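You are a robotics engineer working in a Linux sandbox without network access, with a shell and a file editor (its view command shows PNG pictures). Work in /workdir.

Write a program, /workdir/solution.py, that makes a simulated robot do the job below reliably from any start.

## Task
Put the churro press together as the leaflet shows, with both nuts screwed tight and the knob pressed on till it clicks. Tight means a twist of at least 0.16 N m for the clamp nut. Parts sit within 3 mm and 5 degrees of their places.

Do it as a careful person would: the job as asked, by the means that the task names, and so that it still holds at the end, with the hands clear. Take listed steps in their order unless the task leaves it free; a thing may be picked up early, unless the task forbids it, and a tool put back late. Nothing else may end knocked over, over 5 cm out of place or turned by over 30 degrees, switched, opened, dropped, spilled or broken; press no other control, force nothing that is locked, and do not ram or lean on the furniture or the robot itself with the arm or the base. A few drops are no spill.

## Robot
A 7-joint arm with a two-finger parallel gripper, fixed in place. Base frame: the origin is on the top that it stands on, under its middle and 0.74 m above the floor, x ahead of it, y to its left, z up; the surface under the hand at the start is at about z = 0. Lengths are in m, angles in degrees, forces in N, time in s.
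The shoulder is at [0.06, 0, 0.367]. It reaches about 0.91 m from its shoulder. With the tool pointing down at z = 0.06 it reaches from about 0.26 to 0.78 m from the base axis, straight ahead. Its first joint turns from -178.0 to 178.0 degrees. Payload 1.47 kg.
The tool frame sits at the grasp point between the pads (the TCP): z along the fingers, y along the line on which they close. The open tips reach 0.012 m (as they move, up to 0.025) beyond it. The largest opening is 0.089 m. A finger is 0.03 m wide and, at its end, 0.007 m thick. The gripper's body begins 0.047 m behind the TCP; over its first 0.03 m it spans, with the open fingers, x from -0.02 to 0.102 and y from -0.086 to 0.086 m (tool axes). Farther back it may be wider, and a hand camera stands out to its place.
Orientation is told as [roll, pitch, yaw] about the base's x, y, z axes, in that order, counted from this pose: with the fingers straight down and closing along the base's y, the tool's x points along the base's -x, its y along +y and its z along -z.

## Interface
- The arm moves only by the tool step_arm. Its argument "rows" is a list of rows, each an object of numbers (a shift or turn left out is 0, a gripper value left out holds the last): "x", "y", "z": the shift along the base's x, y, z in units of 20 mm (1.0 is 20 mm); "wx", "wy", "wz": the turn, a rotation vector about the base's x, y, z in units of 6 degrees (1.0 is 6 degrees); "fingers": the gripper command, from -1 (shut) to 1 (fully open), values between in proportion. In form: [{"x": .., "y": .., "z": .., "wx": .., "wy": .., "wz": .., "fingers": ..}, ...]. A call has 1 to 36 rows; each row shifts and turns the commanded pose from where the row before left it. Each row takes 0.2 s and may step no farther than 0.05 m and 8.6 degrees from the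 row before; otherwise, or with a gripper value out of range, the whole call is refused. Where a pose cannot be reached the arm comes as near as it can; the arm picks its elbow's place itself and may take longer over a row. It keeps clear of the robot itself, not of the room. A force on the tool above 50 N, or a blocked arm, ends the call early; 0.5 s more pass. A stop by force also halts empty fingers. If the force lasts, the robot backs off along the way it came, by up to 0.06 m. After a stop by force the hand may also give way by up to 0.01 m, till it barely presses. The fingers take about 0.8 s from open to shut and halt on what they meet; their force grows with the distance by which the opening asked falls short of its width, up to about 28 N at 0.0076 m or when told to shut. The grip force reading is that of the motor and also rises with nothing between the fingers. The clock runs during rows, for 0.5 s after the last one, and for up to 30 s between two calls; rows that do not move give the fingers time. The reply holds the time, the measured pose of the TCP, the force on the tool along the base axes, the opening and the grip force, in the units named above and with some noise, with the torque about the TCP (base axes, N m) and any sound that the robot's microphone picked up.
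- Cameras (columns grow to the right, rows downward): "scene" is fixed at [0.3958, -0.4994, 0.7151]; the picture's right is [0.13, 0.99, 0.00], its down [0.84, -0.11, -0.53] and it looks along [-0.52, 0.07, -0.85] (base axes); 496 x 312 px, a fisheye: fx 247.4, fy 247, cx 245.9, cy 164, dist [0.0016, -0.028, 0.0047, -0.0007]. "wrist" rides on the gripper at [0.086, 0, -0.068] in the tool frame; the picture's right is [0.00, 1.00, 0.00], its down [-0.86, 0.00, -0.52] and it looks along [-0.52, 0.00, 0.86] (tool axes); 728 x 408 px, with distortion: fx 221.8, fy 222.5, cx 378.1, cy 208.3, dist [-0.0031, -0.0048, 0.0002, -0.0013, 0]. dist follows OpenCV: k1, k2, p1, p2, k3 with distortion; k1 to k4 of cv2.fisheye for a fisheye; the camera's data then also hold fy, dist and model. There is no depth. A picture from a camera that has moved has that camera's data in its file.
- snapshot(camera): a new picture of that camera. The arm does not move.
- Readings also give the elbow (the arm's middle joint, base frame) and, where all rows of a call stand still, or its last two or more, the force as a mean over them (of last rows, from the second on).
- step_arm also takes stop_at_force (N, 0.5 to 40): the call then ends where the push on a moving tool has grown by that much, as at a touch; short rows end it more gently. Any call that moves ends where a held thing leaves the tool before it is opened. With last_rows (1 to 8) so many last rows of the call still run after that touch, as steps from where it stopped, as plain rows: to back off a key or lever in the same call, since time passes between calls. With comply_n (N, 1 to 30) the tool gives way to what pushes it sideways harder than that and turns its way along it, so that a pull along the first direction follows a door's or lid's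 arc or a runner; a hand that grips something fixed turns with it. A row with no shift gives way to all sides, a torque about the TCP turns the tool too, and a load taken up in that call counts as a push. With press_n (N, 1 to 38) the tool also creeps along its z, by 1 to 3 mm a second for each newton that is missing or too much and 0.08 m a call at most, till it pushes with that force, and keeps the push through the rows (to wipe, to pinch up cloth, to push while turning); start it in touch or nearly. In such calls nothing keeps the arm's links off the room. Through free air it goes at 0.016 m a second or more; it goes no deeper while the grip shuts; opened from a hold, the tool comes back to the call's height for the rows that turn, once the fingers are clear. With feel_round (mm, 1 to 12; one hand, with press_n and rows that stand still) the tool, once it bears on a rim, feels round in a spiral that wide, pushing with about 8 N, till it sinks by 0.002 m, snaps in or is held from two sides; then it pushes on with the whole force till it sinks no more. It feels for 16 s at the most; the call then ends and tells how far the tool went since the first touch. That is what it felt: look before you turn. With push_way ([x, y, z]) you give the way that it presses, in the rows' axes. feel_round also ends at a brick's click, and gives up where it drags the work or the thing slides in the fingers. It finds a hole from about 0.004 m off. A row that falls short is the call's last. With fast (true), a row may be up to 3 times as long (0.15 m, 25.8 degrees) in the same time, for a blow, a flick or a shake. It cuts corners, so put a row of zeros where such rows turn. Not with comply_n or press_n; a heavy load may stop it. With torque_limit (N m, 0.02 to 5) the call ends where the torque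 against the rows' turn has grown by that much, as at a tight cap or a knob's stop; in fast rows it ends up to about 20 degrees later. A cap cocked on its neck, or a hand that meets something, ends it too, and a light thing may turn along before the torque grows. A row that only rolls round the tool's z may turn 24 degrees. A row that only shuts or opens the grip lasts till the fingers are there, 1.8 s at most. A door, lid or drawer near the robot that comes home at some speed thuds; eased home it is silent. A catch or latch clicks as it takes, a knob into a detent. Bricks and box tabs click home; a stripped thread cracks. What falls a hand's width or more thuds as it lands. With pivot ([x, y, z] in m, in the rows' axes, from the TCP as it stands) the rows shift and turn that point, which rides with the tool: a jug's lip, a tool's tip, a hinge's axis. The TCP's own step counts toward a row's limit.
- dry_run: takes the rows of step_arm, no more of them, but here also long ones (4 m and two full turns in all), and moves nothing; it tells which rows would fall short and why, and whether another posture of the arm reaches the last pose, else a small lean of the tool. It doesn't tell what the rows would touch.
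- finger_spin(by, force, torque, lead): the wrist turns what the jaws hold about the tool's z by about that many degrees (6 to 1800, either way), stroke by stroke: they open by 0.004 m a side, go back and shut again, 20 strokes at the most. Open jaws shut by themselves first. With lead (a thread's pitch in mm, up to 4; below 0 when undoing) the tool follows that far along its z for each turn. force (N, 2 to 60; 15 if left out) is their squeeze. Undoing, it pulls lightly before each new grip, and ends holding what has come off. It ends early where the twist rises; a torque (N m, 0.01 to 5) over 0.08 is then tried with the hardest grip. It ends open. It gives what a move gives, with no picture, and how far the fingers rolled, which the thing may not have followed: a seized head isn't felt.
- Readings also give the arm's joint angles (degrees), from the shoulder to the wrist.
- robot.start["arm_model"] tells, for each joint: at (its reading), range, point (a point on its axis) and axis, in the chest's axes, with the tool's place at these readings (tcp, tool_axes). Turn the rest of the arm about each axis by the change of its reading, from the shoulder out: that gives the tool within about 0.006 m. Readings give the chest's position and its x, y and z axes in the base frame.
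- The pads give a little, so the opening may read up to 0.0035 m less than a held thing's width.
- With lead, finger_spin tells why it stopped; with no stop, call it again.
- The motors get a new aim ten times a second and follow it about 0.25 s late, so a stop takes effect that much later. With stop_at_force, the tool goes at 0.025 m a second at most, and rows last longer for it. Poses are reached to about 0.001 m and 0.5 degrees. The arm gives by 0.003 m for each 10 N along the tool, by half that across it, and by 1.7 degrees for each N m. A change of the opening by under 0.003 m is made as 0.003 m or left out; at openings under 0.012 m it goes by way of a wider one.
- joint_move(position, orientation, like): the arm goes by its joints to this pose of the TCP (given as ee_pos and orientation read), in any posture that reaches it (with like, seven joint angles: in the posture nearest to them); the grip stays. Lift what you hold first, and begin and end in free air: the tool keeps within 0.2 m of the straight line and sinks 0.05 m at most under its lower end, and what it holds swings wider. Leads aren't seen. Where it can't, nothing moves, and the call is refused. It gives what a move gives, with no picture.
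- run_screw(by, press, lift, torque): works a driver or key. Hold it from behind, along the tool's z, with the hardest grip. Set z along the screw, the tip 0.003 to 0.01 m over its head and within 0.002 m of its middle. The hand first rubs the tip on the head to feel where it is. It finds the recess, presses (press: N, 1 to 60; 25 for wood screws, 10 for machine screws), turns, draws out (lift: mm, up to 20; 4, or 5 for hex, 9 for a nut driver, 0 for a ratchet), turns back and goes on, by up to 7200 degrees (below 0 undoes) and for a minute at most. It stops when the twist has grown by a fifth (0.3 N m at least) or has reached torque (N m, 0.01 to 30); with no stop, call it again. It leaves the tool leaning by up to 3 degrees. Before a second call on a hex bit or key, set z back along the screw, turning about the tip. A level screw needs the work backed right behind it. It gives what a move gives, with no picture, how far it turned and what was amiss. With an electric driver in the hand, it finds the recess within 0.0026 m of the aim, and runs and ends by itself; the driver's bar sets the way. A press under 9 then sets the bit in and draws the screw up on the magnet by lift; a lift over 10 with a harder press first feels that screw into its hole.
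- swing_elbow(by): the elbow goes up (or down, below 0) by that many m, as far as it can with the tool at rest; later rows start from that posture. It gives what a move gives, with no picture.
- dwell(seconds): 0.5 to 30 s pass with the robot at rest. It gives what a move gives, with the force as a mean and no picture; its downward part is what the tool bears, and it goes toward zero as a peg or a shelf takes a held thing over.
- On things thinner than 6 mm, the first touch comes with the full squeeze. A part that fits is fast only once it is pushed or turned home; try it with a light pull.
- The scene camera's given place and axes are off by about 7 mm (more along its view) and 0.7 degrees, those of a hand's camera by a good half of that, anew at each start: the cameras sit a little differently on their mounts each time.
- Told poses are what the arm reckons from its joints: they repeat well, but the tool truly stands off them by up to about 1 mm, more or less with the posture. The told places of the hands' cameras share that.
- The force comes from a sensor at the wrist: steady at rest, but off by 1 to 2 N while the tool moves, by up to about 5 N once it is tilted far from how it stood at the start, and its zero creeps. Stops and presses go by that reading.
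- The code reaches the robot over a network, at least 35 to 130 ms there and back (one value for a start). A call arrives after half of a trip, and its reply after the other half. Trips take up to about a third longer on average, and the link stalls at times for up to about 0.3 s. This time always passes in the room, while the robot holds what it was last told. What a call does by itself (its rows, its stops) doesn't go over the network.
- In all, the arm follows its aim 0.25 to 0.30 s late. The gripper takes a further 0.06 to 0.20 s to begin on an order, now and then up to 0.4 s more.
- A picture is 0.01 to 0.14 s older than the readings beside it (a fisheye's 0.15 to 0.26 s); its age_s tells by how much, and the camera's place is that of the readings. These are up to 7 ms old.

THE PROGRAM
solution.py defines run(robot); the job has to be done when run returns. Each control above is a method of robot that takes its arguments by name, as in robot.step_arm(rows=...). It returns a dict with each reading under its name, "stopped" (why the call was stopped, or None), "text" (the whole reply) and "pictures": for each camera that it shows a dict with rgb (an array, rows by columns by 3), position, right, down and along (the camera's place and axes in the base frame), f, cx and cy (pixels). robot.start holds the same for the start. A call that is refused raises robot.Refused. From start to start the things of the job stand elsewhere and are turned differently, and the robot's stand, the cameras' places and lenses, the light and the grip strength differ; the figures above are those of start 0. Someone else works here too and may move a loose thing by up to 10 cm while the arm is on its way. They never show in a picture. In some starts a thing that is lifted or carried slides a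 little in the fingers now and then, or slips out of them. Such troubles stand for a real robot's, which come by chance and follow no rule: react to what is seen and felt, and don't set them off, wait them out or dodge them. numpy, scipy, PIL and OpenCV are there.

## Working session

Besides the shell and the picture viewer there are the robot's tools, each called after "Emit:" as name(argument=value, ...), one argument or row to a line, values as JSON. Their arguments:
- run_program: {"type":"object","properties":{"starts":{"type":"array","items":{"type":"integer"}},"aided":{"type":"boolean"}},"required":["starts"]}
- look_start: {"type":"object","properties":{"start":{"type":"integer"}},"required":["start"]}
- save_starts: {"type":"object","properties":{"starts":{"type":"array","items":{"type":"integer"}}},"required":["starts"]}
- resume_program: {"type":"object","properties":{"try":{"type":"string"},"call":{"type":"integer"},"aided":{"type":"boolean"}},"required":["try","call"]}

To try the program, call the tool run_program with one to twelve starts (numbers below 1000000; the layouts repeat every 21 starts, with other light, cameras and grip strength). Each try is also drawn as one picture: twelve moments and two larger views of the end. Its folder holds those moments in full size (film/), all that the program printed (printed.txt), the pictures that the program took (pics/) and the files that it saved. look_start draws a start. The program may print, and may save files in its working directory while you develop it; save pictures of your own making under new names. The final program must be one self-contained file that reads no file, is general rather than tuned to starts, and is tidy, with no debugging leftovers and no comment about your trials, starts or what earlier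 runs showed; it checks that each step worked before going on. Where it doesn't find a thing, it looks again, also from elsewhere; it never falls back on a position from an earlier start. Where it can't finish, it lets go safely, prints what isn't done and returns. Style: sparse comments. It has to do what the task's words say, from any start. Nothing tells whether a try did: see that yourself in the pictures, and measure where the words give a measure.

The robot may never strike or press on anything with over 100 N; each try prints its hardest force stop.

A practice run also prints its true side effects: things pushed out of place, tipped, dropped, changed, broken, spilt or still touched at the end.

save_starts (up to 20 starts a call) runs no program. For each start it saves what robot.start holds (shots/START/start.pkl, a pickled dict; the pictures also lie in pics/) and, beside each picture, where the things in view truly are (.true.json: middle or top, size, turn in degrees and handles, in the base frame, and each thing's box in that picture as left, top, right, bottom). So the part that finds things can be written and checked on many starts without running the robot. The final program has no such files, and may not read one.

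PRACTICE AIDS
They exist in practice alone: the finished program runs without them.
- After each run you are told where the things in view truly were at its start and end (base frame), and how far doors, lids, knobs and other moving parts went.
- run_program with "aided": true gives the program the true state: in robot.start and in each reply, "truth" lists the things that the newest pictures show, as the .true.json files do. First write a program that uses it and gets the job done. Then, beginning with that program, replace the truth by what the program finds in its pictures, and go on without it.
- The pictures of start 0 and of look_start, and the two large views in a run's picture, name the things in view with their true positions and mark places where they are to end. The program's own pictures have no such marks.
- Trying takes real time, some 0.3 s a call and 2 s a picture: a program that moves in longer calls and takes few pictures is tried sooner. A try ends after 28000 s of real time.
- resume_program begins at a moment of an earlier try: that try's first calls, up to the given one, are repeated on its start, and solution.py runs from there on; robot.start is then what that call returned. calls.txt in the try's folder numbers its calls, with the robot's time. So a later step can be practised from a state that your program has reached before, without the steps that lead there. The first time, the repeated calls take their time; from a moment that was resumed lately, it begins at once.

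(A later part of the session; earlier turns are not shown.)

```bash
cd /workdir; cat src/f_plan.py; cat dev/hook.py; cat dev/t_both.py
```

```text
# ---------------------------------------------------------------- choosing grips and ways

Grip = namedtuple('Grip', 'at facing width tip spare fits')  # fits: good for putting the part in
Grasp = namedtuple('Grasp', 'hand grip direct')
TIPS = {'holder': 0.025, 'nozzle': 0.025, 'ring': 0.002, 'barrel': 0.083, 'plunger': 0.126, 'nut': 0.003,
        'collar': 0.002, 'knob': 0.014}
WAISTS = {'pan': 0.009, 'holder': 0.031, 'nozzle': 0.033, 'barrel': 0.07, 'plunger': 0.06, 'nut': 0.0095,
          'collar': 0.006, 'knob': 0.022}
LEANS = (0, 10, 20, 30, 38, 46, 54)
HEIGHTS = (0.1, 0.16, 0.22, 0.28, 0.33, 0.38, 0.43, 0.48)
ENDS, ALL_ROUND = np.radians([0, 180]), np.radians(np.arange(0, 360, 15))


def width_of(name):
    return 2 * ROD_RADIUS if name == 'plunger' else 2 * shape(name).half[1]


def grips(name, facings=ALL_ROUND):
    if name == 'pan':
        return ([Grip((0, y), a, 0.003, 0.007, 0.018, True) for y in (-0.0265, 0.0265) for a in ENDS]
                + [Grip((x, 0), a + np.pi / 2, 0.003, 0.006, 0.018, False) for x in (-0.0435, 0.0435) for a in ENDS]
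                + [Grip((x, 0), a, 0.056, 0.003, 0.012, False) for x in (-0.02, 0, 0.02) for a in ENDS])
    along = np.linspace(-0.07, 0.07, 7)
    if name == 'plate':
        return ([Grip((0, y), a, 0.0083, 0.002, 0.016, True) for y in (-0.0228, 0.0228) for a in ENDS]
                + [Grip((x, 0), a, 0.054, 0.002, 0.011, False) for x in along for a in ENDS])
    if name == 'bar':
        return [Grip((x, 0), a, 0.036, 0.002, 0.012, abs(x) < 0.001) for x in along for a in ENDS]
    return [Grip((0, 0), a, width_of(name), TIPS[kind(name)], 0.012, True) for a in facings]


def grips_as_it_lies(name, pose):
    """A level frame, and in it the grips. A toppled part is taken at its waist."""
    radial = ALL_ROUND + to_polar(pose)[0] - yaw_of(pose)
    if upright(pose):
        return pose, grips(name, radial)
    x, y, z = apply(pose, UP * WAISTS[kind(name)])
    spots, facings = ((-0.028, 0.028), ENDS) if shape(name).long else ([0], radial if tilt_of(pose) > 3 else ENDS)
    spare = 0.012 if tilt_of(pose) > 3 else 0.018
    ground = BASE_TOP * (apply(pose, shape(name).points)[:, 2].min() > ON_STAND / 2)
    return flat(x, y, yaw_of(pose), ground), [Grip((along, 0), a, width_of(name), z - ground - 0.009, spare, False)
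                                              for along in spots for a in facings]


def hand_for(grip, lean=0.0, roll=0.0):
    """The tool pose in the grip's frame. A leaning finger takes the part with its lower corner."""
    axes = about_z(grip.facing) @ rotation([roll, 0, 0]) @ rotation([0, lean, 0]) @ DOWN
    aside = np.interp(abs(lean), [0, 0.26, 0.79], [0, 0.008, 0.013])
    low = (0.015 - aside) * abs(np.sin(lean)) + (grip.width / 2 + 0.012) * abs(np.sin(roll))
    height = max(grip.tip, 0.002 + low)
    tip = np.array([*grip.at, height]) - np.sign(lean) * aside * axes[:, 0]
    return frame(tip - tip_reach(grip.width) * axes[:, 2], axes)


def backed(hand, by=0.06):
    return hand @ frame([0, 0, -by])


def lowest_of(spheres):
    return (spheres[:, 2] - spheres[:, 3]).min()


def room(hand, opening, obstacles, also=(), load=None):
    """By how much the arm stands clear of the obstacles, beyond a margin; also is only for the hand's body."""
    arm = posture(hand)
    if arm is None or abs(arm.joints[6]) > 162:
        return -1.0
    fingers, body = placed(hand, finger_spheres(round(opening, 3))), placed(hand, HAND_SPHERES)
    gaps = [clearance(fingers, obstacles) - 0.002, clearance(body, obstacles + list(also)) - 0.006,
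            clearance(arm.spheres, obstacles + MOUNT[:1]) - 0.008, clearance(np.vstack([fingers, body]), MOUNT) - 0.012,
            lowest_of(body) - 0.006, lowest_of(arm.spheres) - 0.015]
    if load is not None:
        gaps.append(clearance(placed(hand, load), obstacles + MOUNT) - 0.002)
    return min(gaps)


def folded(hand):
    """Whether the pose is so near the base that the elbow is at its stop, or a leaning hand cannot back off."""
    if hand[2, 2] > -0.85:
        back = posture(backed(hand))
        if back is None or clearance(back.spheres[1:5], MOUNT) < 0.045:
            return True
    return posture(hand).joints[3] > 177


def wrung(hand):
    """Whether a hand that leans sideways passes a straight wrist on its way up, where the elbow strays."""
    plans = (posture(raised(hand, up)) for up in np.arange(0, 0.3 - hand[2, 3], 0.03))
    return abs(to_polar(hand)[4]) > 0.05 and any(plan is None or abs(plan.joints[5]) < 12 for plan in plans)


def discomfort(hand, margin, roll=0):
    return (0.015 - min(margin, 0.015)) / 0.005 + 10 * (margin < 0) + ((posture(hand).joints[6] - roll) / 150) ** 2


def settings(name, pose, hand, opening):
    """Tool poses, turned about the closing line, that set the part down; the more upright, the earlier."""
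    held, found = inverse(hand) @ pose, []
    for angle in [0] if upright(pose) else np.radians(np.arange(-120, 121, 4)):
        axes = rotation(hand[:3, 1] * angle) @ hand[:3, :3]
        if upright(frame([0], axes) @ held):
            axes = rotation(swing(axes @ held[:3, 2], UP)) @ axes
        turned = frame([0], axes)
        foot = apply(turned @ held, shape(name).points)[:, 2].min()
        fall = max(0, foot - lowest_of(placed(turned, finger_spheres(round(opening, 3)))),
                   foot + 0.008 - lowest_of(placed(turned, HAND_SPHERES)))
        wrist = fall - foot - WRIST_BACK * axes[2, 2] - WRIST_ASIDE * np.hypot(*axes[:2, 2])
        if wrist > 0.075 and fall < 0.012:
            found.append((tilt_of(turned @ held) / 0.1 + fall / 0.004, raised(turned, fall - foot)))
    return sorted(found, key=lambda item: item[0])


def grasps(name, pose, obstacles):
    """The ways to take a part that lies at the pose, the best first."""
    found, itself = [], columns_of(name, pose)
    level, choices = grips_as_it_lies(name, pose)
    rolls = (0, 6, 11) if shape(name).long and upright(pose) else (0,)
    for effort, lean, roll in sorted((lean / 12 + roll / 2, lean, roll) for lean in LEANS for roll in rolls):
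        if found and min(cost for cost, _ in found) < 4 + effort:
            break
        for grip, a, b in product(choices, {lean, -lean}, {roll, -roll}):
            if grip.width * roll > 0.41:
                continue
            hand, opening = level @ hand_for(grip, *np.radians([a, b])), grip.width + grip.spare
            margin = room(hand, opening, obstacles, itself)
            if margin > -0.006 and not folded(hand):
                margin = min(margin, room(backed(hand), opening, obstacles))
                direct = grip.fits and not effort
                outcomes = [(0, hand)] if upright(pose) else settings(name, pose, hand, grip.width)
                if margin > -0.006 and outcomes:
                    detour = 0 if direct else 4 + effort + abs(grip.at[0]) / 0.04 + 2 * outcomes[0][0]
                    found.append((discomfort(hand, margin) + detour + 12 * wrung(hand), Grasp(hand, grip, direct)))
    return [grasp for _, grasp in sorted(found, key=lambda item: item[0])]


def way_into_open(name, pose, table):
    """The level shift that takes a part farthest from other things without its running into one."""
    body, obstacles = placed(pose, shape(name).spheres), table.obstacles(but=name) + MOUNT
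    least = [min(clearance(body, [one]), 0.004) - 0.002 for one in obstacles]

    def merit(shift):
        track = np.vstack([body + [*shift * s, 0] for s in (0.25, 0.5, 0.75, 1)])
        squeeze = min(0, *(clearance(track, [one]) - limit for one, limit in zip(obstacles, least)))
        end = body + [*shift, 0]
        space = min(clearance(end, obstacles), -outside(end[:, :2], table.top).max() - 0.04, 0.05)
        return space + 5 * squeeze - np.linalg.norm(shift) / 10

    return max((about_z(angle) @ [length, 0, 0] for angle in ALL_ROUND for length in (0.05, 0.08, 0.11)), key=merit)


def rolls(name, pose):
    return 0.5 < tilt_of(pose) < 2.6 and not shape(name).long


def touch_points(name, pose, shift):
    """Efforts and points from which fingertips can draw a part: behind one that rolls, else on its top."""
    part, ahead = shape(name), unit(shift)
    if rolls(name, pose):
        across = pose[:3, 1] * (pose[:3, 1] @ ahead)
        return [(2 * rank + abs(z - WAISTS[kind(name)]) / 0.04, apply(pose, UP * z) + UP * radius - across * back)
                for _, _, z, radius in part.spheres
                for rank, back in enumerate((radius + 0.008, 0.75 * radius, 0.5 * radius))]
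    middle = np.r_[part.middle(pose)[:2], apply(pose, part.points)[:, 2].max()]
    along = np.array([-0.7, -0.4, 0.4, 0.7] if part.long else [0]) * part.half[0]
    return [(abs(x) / 0.04 + 3 * y, middle + about_z(yaw_of(pose))[:, 0] * x + ahead * part.half[1] * y)
            for x in along for y in (0, 0.6)]


def pressings(name, pose, shift, obstacles):
    """Poses with the shut fingertips at a part, from which the hand can drag it; the best first."""
    found, points = [], touch_points(name, pose, shift)
    leans = {(a * lean, b * lean) for lean in LEANS for a, b in ((1, 0), (-1, 0), (0, 1), (0, -1))}
    for facing, lean in product(ALL_ROUND, leans):
        turned = frame([0], about_z(facing) @ rotation(np.radians([*lean, 0])) @ DOWN)
        tips = placed(turned, finger_spheres(0))
        touching = np.r_[tips[tips[:, 2] - tips[:, 3] < lowest_of(tips) + 0.001, :2].mean(axis=0), lowest_of(tips)]
        for effort, point in points:
            hand = shifted(turned, point - touching)
            end = shifted(hand, shift - UP * rolls(name, pose) * point[2] / 2)
            margin = room(hand, 0, obstacles)
            if margin > -0.003 and not folded(hand):
                margin = min(margin, room(backed(hand), 0, obstacles), room(end, 0, obstacles))
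                if margin > -0.003:
                    found.append((discomfort(hand, margin) + np.hypot(*lean) / 12 + effort + 12 * wrung(hand), hand))
    return [hand for _, hand in sorted(found, key=lambda item: item[0])]


def crossing_room(hand, opening, obstacles, load):
    spheres = [HAND_SPHERES, finger_spheres(round(opening, 3))] + ([] if load is None else [load])
    spheres, arm = placed(hand, np.vstack(spheres)), posture(hand)
    if arm is None:
        return -1.0
    return min(clearance(spheres, obstacles + MOUNT), clearance(arm.spheres, obstacles), lowest_of(spheres) - 0.025)


def way(start, end, opening, obstacles, load=None, lowest=0.0):
    """The lowest route on which arm and load stay well clear, else the clearest; None if none is clear."""
    best, steep = (-0.004, None), max(start[2, 2], end[2, 2]) > -0.55
    for inside, erect in ((1.0, steep), (1.0, True), (0.45, True), (0.33, True)):
        for height in HEIGHTS:
            if height > max(end[2, 3] - 0.05, lowest):
                legs = route(start, end, height, inside, erect)
                margin = min([crossing_room(pose, opening, obstacles, load) for pose in legs[1]] + [1])
                if margin > 0.02:
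                    return legs
                if margin > best[0] + 0.002:
                    best = margin, legs
    return best[1]


def kept_low(start, across, opening, obstacles, load):
    """The same crossing, but rising only where it must."""
    def at(pose, height):
        return raised(pose, min(height - pose[2, 3], 0))

    def clear(pose):
        return crossing_room(pose, opening, obstacles, load) > 0.025 and not folded(pose)

    poses, height, track = [], start[2, 3], [raised(start, HEIGHTS[-1])] + across
    for here, ahead in zip(track, across):
        before = height
        while height < ahead[2, 3] and not (clear(at(here, height)) and clear(at(ahead, height))):
            height += 0.03
        if height > before:
            foot = poses[-1] if poses else start
            top = raised(foot, min(height, ahead[2, 3]) - foot[2, 3])
            if posture(top) is None:
                return None
            poses += [foot] + between(foot, top, 0.04) + [top]
        poses.append(at(ahead, height))
    return poses + between(poses[-1], across[-1], 0.04)


def way_out(hand, opening, load, table):
    """The shortest level shift after which the load can rise past the robot's mount and the press."""
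    obstacles, overhead = table.obstacles(), MOUNT + all_columns(table.fitted)
    choices = [(0.0, np.zeros(3))]
    for length, angle in product(np.arange(0, 0.1, 0.01), np.radians(np.arange(0, 360, 20))):
        shift = about_z(angle) @ [length, 0, 0]
        if clearance(placed(raised(shifted(hand, shift), 0.05), load), overhead) > 0.008:
            margin = min(room(shifted(hand, shift * s), opening, obstacles, load=load) for s in (0.5, 1))
            if not length or margin > 0:
                return shift
            choices.append((1 + margin, shift))
    return max(choices, key=lambda choice: choice[0])[1]


def resting_places(name, held, setting, start, opening, table):
    """Free spots near the start for the setting, from which the part can be taken again from above."""
    part, obstacles = shape(name), table.obstacles(but=name)
    setting = shifted(setting, -part.middle(setting @ held)[:2])
    leaning = setting[2, 2] > -0.97
    pointing = np.arctan2(setting[1, 2], setting[0, 2]) if leaning else to_polar(start)[0]
    spots = [from_polar(a, r, 0) for a in np.radians(np.arange(-100, 101, 5)) for r in np.arange(0.28, 0.68, 0.03)]
    spots.sort(key=lambda spot: gap(spot, start))
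    for space, spot in product((0.06, 0.025), spots):
        if outside(spot[:2, 3], table.top) > -0.06 - space:
            continue
        for turn in [0] if setting[2, 2] > -0.7 else np.radians([0, 20, -20, 40, -40, 70, -70]):
            hand = flat(*spot[:2, 3], to_polar(spot)[0] - pointing + turn) @ setting
            body = placed(hand @ held, part.spheres)
            if outside(body[:, :2], table.top).max() > -0.07 or clearance(body, obstacles + MOUNT) < space:
                continue
            place = flat(*spot[:2, 3], yaw_of(hand @ held))
            again = (place @ hand_for(grip) for grip in grips(name) if grip.fits)
            if (all(room(pose, opening, obstacles) > min(0.01, lowest_of(placed(pose, HAND_SPHERES)) - 0.0065)
                    for pose in (hand, backed(hand), raised(hand, 0.06)))
                    and not (folded(hand) or wrung(hand))
                    and any(room(other, opening, obstacles) > 0.012 for other in again)):
                yield hand
                break

# ---- dev hooks
import pickle, time, traceback, functools
np.set_printoptions(precision=4, suppress=True, linewidth=200)
STD = ('clock','ee_pos','orientation','ft_force','moment','opening','finger_force','joint angles','elbow','chest position','chest axes',"joints allow a turn about the tool's z of",'mean force')
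LOG = open('log.txt', 'w')
def log(*a):
    print(*a, file=LOG); LOG.flush()
def short(x):
    if isinstance(x, np.ndarray) and x.shape == (4, 4):
        return '<%.1f %.1f %.1f h%.1f t%.1f>' % (*(x[:3, 3] * 1e3), np.degrees(yaw_of(x)), np.degrees(tilt_of(x)))
    if isinstance(x, Step): return x.name
    if isinstance(x, (tuple, list)): return ('(' + ' '.join(short(y) for y in x[:8]) + ')')[:110]
    if isinstance(x, float): return '%.4g' % x
    if isinstance(x, View): return 'v%d' % x.n
    return str(x)[:60]
class Spy:
    n = 0
    def __init__(s, r):
        s.r = r; s.start = r.start; s.Refused = r.Refused; s.calls = 0; s.last = r.start
    def __getattr__(s, name):
        def f(**k):
            try:
                out = getattr(s.r, name)(**k)
            except s.r.Refused as e:
                log('   REFUSED', name, str(e)[:300]); raise
            s.calls += 1
            if name == 'snapshot':
                d = dict(out['pictures'][k['camera']]); d['state'] = {a: b for a, b in s.last.items() if a not in ('pictures', 'arm_model')}; d['truth'] = out.get('truth')
                j = JOB[0]; d['job'] = dict(seat=j.camera.seat, grip=j.grip and tuple(j.grip), error=j.camera.error, cast=j.camera.cast, table=dict(j.table.__dict__), name=j.name, held=j.held, holding=j.arm.holding)
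                pickle.dump(d, open(f'v{Spy.n:03d}.pkl', 'wb')); log(f'   #{s.calls} picture v{Spy.n:03d}'); Spy.n += 1
            elif name == 'dry_run':
                log(f'   #{s.calls} dry', out['text'][:160].replace('\n', ' '))
            else:
                s.last = l = out
                extra = [x.replace('the force on the tool changed by as much as was asked; the commanded pose now', 'FORCE').replace('stopped in row', 'stop')[:400] for x in l['text'].split('\n') if x.split(':')[0] not in STD]
                opts = {a: (len(b) if a == 'rows' else b) for a, b in k.items() if a not in ('position', 'orientation', 'like')}
                log(f'   #{s.calls}', name[:5], *opts.values(), 't', l['clock'], l['ee_pos'], l['orientation'], 'F', l['ft_force'], 'M', l['moment'], 'op', l['opening'], l['finger_force'], 'J', [round(j) for j in l['joint angles']], extra or '')
            return out
        return f
JOB = []
def spy_on(cls, names, after=None):
    for n in names.split():
        if not hasattr(cls, n): continue
        def w(old, n):
            @functools.wraps(old)
            def f(self, *a, **k):
                log('>', n, *map(short, a))
                try: r = old(self, *a, **k)
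                except Exception as e:
                    log('!', n, type(e).__name__, e)
                    if not isinstance(e, Failed): log('BUG', traceback.format_exc()); print('BUG', repr(e))
                    raise
                log('<', n, short(r), *([short(after(self))] if after else [])); return r
            return f
        setattr(cls, n, w(getattr(cls, n), n))
spy_on(Job, 'survey search hover_over set_down take turn_for put_in screw_down press_on verify fit_part mend regrip is_down drag follow_stand put_away leave feel_round spot_for_held centre_holder ease')
spy_on(Job, 'close_on check_held', lambda j: j.held)
spy_on(Job, 'lower', lambda j: j.arm.pose @ j.held)
spy_on(Job, 'get_bearings', lambda j: (j.stand, j.camera.error))
spy_on(Table, 'locate')
_vi = View.__init__
def _v(self, *a): _vi(self, *a); self.n = Spy.n - 1
View.__init__ = _v
_fit = fit
def fit(views, edges, pose, *a, **k):
    r = _fit(views, edges, pose, *a, **k)
    if len(views) == 1: log('  fit', short(r[0]), 'inhand', short(inverse(views[0].hand) @ r[0]), '%.2f' % r[1])
    return r
_way = way
def way(start, end, opening, obstacles, load=None, lowest=0.0):
    r = _way(start, end, opening, obstacles, load, lowest)
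    m = r and min([crossing_room(p, opening, obstacles, load) for p in r[1]] + [1])
    if r is None or m < 0.02: log('  WAY', m and round(m, 4), short(start), short(end))
    return r
_ji = Job.__init__
def _j(self, r): _ji(self, r); JOB.append(self)
Job.__init__ = _j
_run = run
def run(robot):
    try: _run(Spy(robot))
    except Exception:
        log(traceback.format_exc()); print(traceback.format_exc().split('\n')[-2])
def tip_over(j, name, deg):
    j.take(name); arm = j.arm
    hand, (across, down) = j.spot_for_held(0)
    j.cross(across)
    arm.move(raised(hand, 0.06), 0.02)
    sign = -1
    axes = rotation(arm.aim[:3, 1] * np.radians(deg) * sign) @ arm.aim[:3, :3]
    t = frame(arm.aim[:3, 3], axes)
    if apply(t, [0.08, 0, -0.06])[2] < apply(arm.aim, [0.08, 0, -0.06])[2]:
        t = frame(arm.aim[:3, 3], rotation(-arm.aim[:3, 1] * np.radians(deg) * sign) @ arm.aim[:3, :3])
    arm.move(t, 0.02)
    arm.move(raised(t, -0.07), 0.003, stop_at_force=2)
    j.table.things[name] = flat(*shape(name).middle(arm.pose @ j.held)[:2])
    j.let_go(); arm.rest(); arm.move(backed(arm.aim), 0.015); j.rise()
def run(robot):
  try:
    j = Job(Spy(robot)); j.get_bearings()
    for i, step in enumerate(STEPS):
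        if step.name == 'holder': tip_over(j, 'holder', 42)
        if step.name == 'first nut':
            old = j.put_in
            def bad(step):
                j.put_in = old
                place = j.aim_of(step) @ flat(0, 0, j.turn_for(step))
                j.go(j.hand_at(place, step.entry + 0.025))
                j.arm.move(j.hand_at(shifted(place, j.stand[:3, 1] * 0.005), step.entry + 0.003), 0.004)
                j.screw_down(step)
            j.put_in = bad
        j.fit_part(step)
    print('done'); j.leave()
  except Exception:
    log(traceback.format_exc()); print(traceback.format_exc().split('\n')[-2])
```

```bash
cd /workdir; cat src/d_vision.py
```

```text
# ---------------------------------------------------------------- seeing

HUES = {'wood': (0.28, -0.32), 'grey': (0.0, 0.0), 'teal': (-0.26, 0.02), 'blue': (-0.2, 0.42), 'olive': (0.04, -0.4),
        'green': (-0.35, -0.42), 'red': (0.7, -0.14), 'yellow': (0.2, -0.92)}  # log(R/G), log(B/G)
CELL = 0.002


class Camera:
    """The wrist camera: its told seat on the hand, the error of that, and its colour cast."""

    def __init__(self, seat):
        self.seat = seat
        self.error = np.eye(4)
        self.cast = np.zeros(2)

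    def balance(self, views):
        """Finds the cast under which both the table's wood and the room's grey show."""
        hues = np.vstack([view.hues[view.steep & (view.open_view > 0)][::41] for view in views])

        def like(colour, cast, reach=0.07):
            return hues[np.linalg.norm(hues - HUES[colour] - cast, axis=1) < reach] - HUES[colour]

        self.cast = max(product(np.arange(-0.4, 0.41, 0.04), repeat=2),
                        key=lambda cast: len(like('wood', cast)) * len(like('grey', cast)))
        for reach in (0.15, 0.12):
            self.cast = np.median(like('wood', self.cast, reach), axis=0)


def told_pose(picture):
    axes = Rotation.from_matrix(np.array([picture[k] for k in ('right', 'down', 'along')]).T)
    return frame(picture['position'], axes.as_matrix())


class View:
    def __init__(self, picture, opening, camera):
        self.camera, self.told = camera, told_pose(picture)
        self.hand = self.told @ inverse(camera.seat)
        self.lens = np.array([[picture['f'], 0, picture['cx']], [0, picture['fy'], picture['cy']], [0, 0, 1]])
        self.size = picture['rgb'].shape[1::-1]
        maps = cv2.initUndistortRectifyMap(self.lens, np.array(picture['dist'], float), None, self.lens,
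                                           self.size, cv2.CV_32FC1)
        self.rgb = cv2.remap(np.asarray(picture['rgb'], np.uint8), *maps, cv2.INTER_CUBIC,
                             borderMode=cv2.BORDER_REPLICATE)
        self.open_view = np.zeros(self.size[::-1], np.uint8)
        self.open_view[3:-32, 3:-3] = 1
        fingers = finger_spheres(round(opening, 3))
        for side in (-1, 1):
            for section in range(6):
                spheres = fingers[fingers[:, 1] * side > 0][4 * section:4 * section + 8]
                self.hide(apply(self.hand, box_points(spheres)))

    @property
    def pose(self):
        return self.told @ self.camera.error

    def project(self, points, pose=None):
        pose = self.pose if pose is None else pose
        local = (points - pose[:3, 3]) @ pose[:3, :3] @ self.lens.T
        return local[..., :2] / np.maximum(local[..., 2:], 0.01)

    def hide(self, points, mask=None):
        """Marks the hull of these points as not to be looked at."""
        hull = cv2.convexHull(self.project(points).clip(-9000, 9000).astype(np.int32))
        cv2.fillConvexPoly(self.open_view if mask is None else mask, hull, 0)

    def shows(self, pixels):
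        x, y = np.moveaxis(pixels.round().clip(0, np.array(self.size) - 1).astype(int), -1, 0)
        return self.open_view[y, x] > 0

    @cached_property
    def steep(self):
        """Where the picture looks down steeply enough to tell places on the table."""
        pixels = np.dstack(np.meshgrid(np.arange(self.size[0]), np.arange(self.size[1]), [1]))
        rays = pixels @ (self.told[:3, :3] @ inverse(self.lens)).T
        return rays[..., 2] < -np.clip(self.told[2, 3] / 0.9, 0.25, 0.53) * np.linalg.norm(rays, axis=2)

    @cached_property
    def lab(self):
        return cv2.cvtColor(self.rgb.astype(np.float32) / 255, cv2.COLOR_RGB2Lab)

    @cached_property
    def log_rgb(self):
        return np.log(cv2.GaussianBlur(self.rgb.astype(np.float32), (0, 0), 0.7) + 8)

    @property
    def hues(self):
        return self.log_rgb[..., ::2] - self.log_rgb[..., 1:2]

    @cached_property
    def colours(self):
        """For each colour a map of where it shows."""
        rgb = self.log_rgb
        red, blue = np.moveaxis(self.hues - np.float32(self.camera.cast), 2, 0)
        nearest = np.argmin([(red - r) ** 2 + (blue - b) ** 2 for r, b in HUES.values()], axis=0)
        maps = {name: nearest == i for i, name in enumerate(HUES)}
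        wood = (maps['wood'] & (self.open_view > 0)).astype(np.float32)
        light = rgb[..., 1]
        around = cv2.blur(light * wood, (81, 81)) + 0.01 * (light * wood).sum() / (wood.sum() + 1)
        light = light - around / (cv2.blur(wood, (81, 81)) + 0.01)
        maps['dark'], maps['pale'] = maps['grey'] & (light < 0.1), maps['grey'] & (light > 0.1)
        maps['yellow'] |= (self.rgb[..., 1] > 235) & (blue < -0.06)
        maps['bright line'] = (cv2.morphologyEx(rgb[..., 2], cv2.MORPH_TOPHAT, np.ones((9, 9))) / 0.5).clip(0, 1)
        return {name: (255 * m).astype(np.uint8) for name, m in maps.items()}


def box_points(spheres):
    corners = np.array([[x, y, z] for x in (-1, 1) for y in (-1, 1) for z in (-1, 1)])
    return (spheres[:, None, :3] + corners * spheres[:, None, 3:]).reshape(-1, 3)


class Map:
    """A square of the table seen from straight above, put together from views."""

    def __init__(self, views, middle, reach, blind=()):
        self.views, self.count = views, int(2 * reach / CELL)
        self.corner = np.array(middle[:2]) - reach
        self.grid = self.corner + CELL * np.dstack(np.meshgrid(*[np.arange(self.count)] * 2))
        self.masks = [view.open_view * view.steep for view in views]
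        for view, mask in zip(views, self.masks):
            for points in blind:
                if (((points - view.pose[:3, 3]) @ view.pose[:3, 2]) > 0.02).all():
                    view.hide(points, mask)

    def layer(self, colour, level, only=None):
        """How much of the colour lies at that height, and by how many views each cell is seen."""
        sums = np.zeros((self.count, self.count, 2), np.float32)
        plane = np.array([[CELL, 0, self.corner[0]], [0, CELL, self.corner[1]], [0, 0, level], [0, 0, 1]])
        for view, mask in zip(self.views, self.masks):
            if only in (None, view):
                sums += cv2.warpPerspective(np.dstack([view.colours[colour] * mask, 255 * mask]),
                                            view.lens @ (inverse(view.pose) @ plane)[:3], (self.count, self.count),
                                            flags=cv2.INTER_LINEAR | cv2.WARP_INVERSE_MAP)
        return sums[..., 0] / np.maximum(sums[..., 1], 1), sums[..., 1] / 255

    def covers(self, name, pose):
        """The share of the part's outline that would be in view."""
        part = shape(name)
        cells = (apply(pose, part.edges[:, :3])[None, :, :2] - self.corner) / CELL
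        return (sample(self.layer(part.colour, part.level)[1], cells) > 0.5).mean()

    def find(self, name, allowed, lift=0.0):
        """The best match of the part's colour and shape: its score, up to 1, and its pose."""
        part = shape(name)
        colour, seen = self.layer(part.colour, part.level + lift)
        seen = seen.clip(0, 1)
        span = int((np.hypot(*part.half) + 0.014) / CELL)
        offsets = CELL * np.dstack(np.meshgrid(*[np.arange(-span, span + 1)] * 2))
        free, best = allowed(self.grid), (0.0, flat(*self.corner))
        for yaw in np.radians(np.arange(0, 180, 4) if shape(name).long else [0]):
            depth = outside(offsets, column(flat(0, 0, yaw), part.half, 0, part.corner))
            if part.hole:
                depth = np.maximum(depth, part.hole - np.hypot(offsets[..., 0], offsets[..., 1]))
            inner, outer = np.float32(depth < 0), np.float32((depth > 0.003) & (depth < 0.014))
            inner, outer = inner / inner.sum(), outer / outer.sum()
            score = free * correlate((colour - 0.5) * seen, inner - outer)
            cell = np.unravel_index(score.argmax(), score.shape)
            if score[cell] > best[0]:
                best = (float(score[cell]), flat(*self.grid[cell], yaw, lift))
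        return best

    def study(self, name, allowed, lift=0.0):
        """The way of lying whose outline best matches the part's colour in each view: its score and pose."""
        part, middle, level = shape(name), self.corner + CELL * self.count / 2, 0.015 + lift
        layers = [(view.pose[:3, 3], *self.layer(part.flank, level, view)) for view in self.views]
        layers = [(eye, colour * seen, seen) for eye, colour, seen in layers if seen.mean() > 0.3]
        free, best = allowed(self.grid), (0.0, flat(*middle))
        for tilt in part.tilts:
            for yaw in np.radians(np.arange(0, 360, 5) if 0 < tilt < 3 else [0]):
                common, either = np.zeros((2, self.count, self.count))
                for eye, colour, seen in layers:
                    inner = shadow(part, raised(part.resting(middle, yaw, tilt), lift), eye, level)
                    rim = cv2.dilate(inner, np.ones((11, 11))) - inner
                    common += correlate(colour, inner)
                    either += correlate(0.8 * seen + 0.2, inner) + correlate(colour, rim)
                score = free * common / (either + 1)
                cell = np.unravel_index(score.argmax(), score.shape)
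                if score[cell] > best[0]:
                    best = (float(score[cell]), raised(part.resting(self.grid[cell], yaw, tilt), lift))
        return best


def correlate(image, kernel):
    return cv2.filter2D(image, -1, kernel, borderType=cv2.BORDER_CONSTANT)


def shadow(part, pose, eye, level):
    """The map cells round the part's middle that it covers at that height, seen from the eye."""
    hulls = [apply(pose, hull) - eye for hull in part.hulls]
    hulls = [(eye + hull * (level - eye[2]) / hull[:, 2:] - part.middle(pose))[:, :2] / CELL for hull in hulls]
    span = int(min(abs(np.vstack(hulls)).max(), 60)) + 6
    fine = np.zeros((8 * span + 4, 8 * span + 4), np.float32)
    for hull in hulls:
        cv2.fillConvexPoly(fine, cv2.convexHull(np.int32(4 * (hull + span) + 2)), 1.0)
    return cv2.resize(fine, None, fx=0.25, fy=0.25, interpolation=cv2.INTER_AREA)


def outside(points, obstacle):
    """Signed level distance of points from an obstacle."""
    x, y, yaw, half_x, half_y, corner = obstacle[:6]
    local = abs((points - [x, y]) @ about_z(yaw)[:2, :2]) - [half_x, half_y]
    return np.linalg.norm(local.clip(0), axis=-1) + local.max(axis=-1).clip(None, 0) - corner


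def twist(values):
    return frame(values[:3], rotation(values[3:6]))


def trace(view, edges, pose):
    """The model's visible edge points, their pixels and their normals in the picture."""
    points, normals = apply(pose, edges[:, :3]), edges[:, 3:6] @ pose[:3, :3].T
    pixels = view.project(points)
    along = view.project(points + 1e-4 * np.cross(pose[:3, 2], normals)) - pixels
    across = along[:, ::-1] * [1, -1] / (np.linalg.norm(along, axis=1, keepdims=True) + 1e-12)
    facing = ((view.pose[:3, 3] - points) * normals).sum(axis=1)
    keep = (facing * edges[:, 6] >= 0) & view.shows(pixels)
    return edges[keep, :3], pixels[keep], across[keep]


def sample(image, pixels):
    pixels = pixels.astype(np.float32)
    return cv2.remap(image, pixels[..., 0], pixels[..., 1], cv2.INTER_CUBIC, borderMode=cv2.BORDER_REPLICATE)


def nearest_edges(view, pixels, across, reach):
    """How far along each normal the picture has an edge, and how strong that is."""
    steps = np.arange(-reach - 2, reach + 2.01, 0.25)
    lines = pixels[:, None] + across[:, None] * steps[:, None]
    along = (across[:, ::-1] * [1, -1])[:, None]
    profile = np.mean([sample(view.lab, lines + side * along) for side in (-0.8, 0, 0.8)], axis=0)
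    slope = 4 * np.linalg.norm(gaussian_filter1d(profile, 2, axis=1, order=1), axis=2)
    before, middle, after = slope[:, :-2], slope[:, 1:-1], slope[:, 2:]
    peaks = (middle >= before) & (middle > after) & (abs(steps[1:-1]) <= reach)
    best = np.arange(len(pixels)), (peaks * middle * np.exp(-(steps[1:-1] / reach) ** 2)).argmax(axis=1)
    fine = 0.125 * (before - after)[best] / np.minimum((before - 2 * middle + after)[best], -1e-9)
    darkness = (18 / (profile[..., 0].mean(axis=1).clip(0) + 1)).clip(1, 2.5)
    return steps[1:-1][best[1]] + fine * peaks[best], (middle * peaks)[best] * darkness


def contrast(view, edges, pose):
    """How strongly most of these edges show."""
    _, pixels, across = trace(view, edges, pose)
    return np.median(nearest_edges(view, pixels, across, 1.5)[1]) if len(pixels) else 0.0


def colour_share(view, colour, points):
    pixels = view.project(points)
    shown = view.shows(pixels)
    return (sample(view.colours[colour], pixels[None])[0] / 255 * shown).sum() / max(shown.sum(), 1)


def unmoved(before, after, edges, pose):
    """Whether the edges of a held part lie in the later view where they lay in the earlier."""
    _, pixels, across = trace(before, edges, pose)
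    (first, strength), (second, _) = (nearest_edges(view, pixels, across, 2) for view in (before, after))
    same = abs(first - second) < 0.6
    sets = [(strength > 3) & (abs(across[:, axis]) > 0.7) for axis in (0, 1)]
    return all(same[chosen].mean() > 0.6 for chosen in sets if chosen.any())


def best_placed(view, edges, poses):
    """Of these poses, which lie near one another, the one that puts the model on the strongest edges."""
    middle = poses[len(poses) // 2]
    points, _, across = trace(view, edges, middle)
    if len(points) < 8:
        return middle
    pixels = view.project(np.array([apply(pose, points) for pose in poses]))
    step = sample(view.lab, pixels + 0.7 * across) - sample(view.lab, pixels - 0.7 * across)
    return poses[np.sqrt(np.linalg.norm(step, axis=-1)).mean(axis=1).argmax()]


def around(pose, reach):
    line = np.linspace(-reach, reach, 2 * int(reach / 0.0008) + 1)
    return [shifted(pose, [x, y]) for x in line for y in line]


def fit(views, edges, pose, spread, basis=None, reaches=(3, 2, 1.5), seat_spread=None):
    """Lays the model's edges on those in the views, moving it within the spread of each axis of the basis.

    With seat_spread the camera's seat is corrected too. Returns the pose and the share of edges that match.
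    """
    camera = views[0].camera
    basis = pose if basis is None else basis
    local, seat = inverse(basis) @ pose, camera.error
    spread = np.r_[spread, np.zeros(6) if seat_spread is None else seat_spread]
    free = np.flatnonzero(spread)

    def unpack(x):
        values = np.zeros(12)
        values[free] = x * spread[free]
        return basis @ twist(values[:6]) @ local, seat @ twist(values[6:])

    def misses(x):
        model, error = unpack(x)
        return np.concatenate([((view.project(apply(model, points), view.told @ error) - found) * across).sum(axis=1)
                               for view, points, found, across in matches])

    x = np.zeros(len(free))
    for reach in reaches:
        matches, tried = [], 0
        for view in views:
            points, pixels, across = trace(view, edges, pose)
            if len(points):
                offset, strength = nearest_edges(view, pixels, across, reach)
                good = strength > 1.5
                matches.append((view, points[good], (pixels + across * offset[:, None])[good], across[good]))
                tried += len(points)
        if tried < 12:
            return pose, 0.0
        slopes = np.array([misses(x + step) - misses(x) for step in 0.01 * np.eye(len(x))]).T / 0.01
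        for scale in (reach, reach / 2, reach / 4, reach / 4):
            miss = misses(x)
            weighted = slopes.T / (1 + (miss / scale) ** 2)
            x = x - np.linalg.solve(weighted @ slopes + np.eye(len(x)), weighted @ miss + x)
        pose, camera.error = unpack(x)
    return pose, (abs(misses(x)) < 0.7).sum() / tried


STRAIGHT, ASKEW = [0.0004, 0.0003, 0.003, 0.003, 0.005, 0.005], [0.003, 0.0005, 0.003, 0.005, 0.08, 0.01]


def fit_held(view, edges, pose, spread):
    return fit([view], edges, pose, spread, view.hand @ frame([0, 0, 0.015]))


def slid_to(view, edges, pose):
    """Where a held part has slid: straight down between the pads, unless another way fits clearly better."""
    pads = view.hand @ frame([0, 0, 0.015])

    def best(xs, zs, tilts, spread):
        poses = [pads @ frame([x, 0, z], rotation([0, tilt, 0])) @ inverse(pads) @ pose
                 for x, z, tilt in product(xs, zs, np.radians(tilts))]
        return fit_held(view, edges, best_placed(view, edges, poses), spread)

    straight = best([0], np.arange(-0.004, 0.012, 0.0005), [0], STRAIGHT)
    askew = best(np.linspace(-0.008, 0.008, 17), np.linspace(-0.006, 0.01, 17), np.linspace(-12, 12, 9), ASKEW)
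    return askew if askew[1] > straight[1] + 0.15 else straight
```

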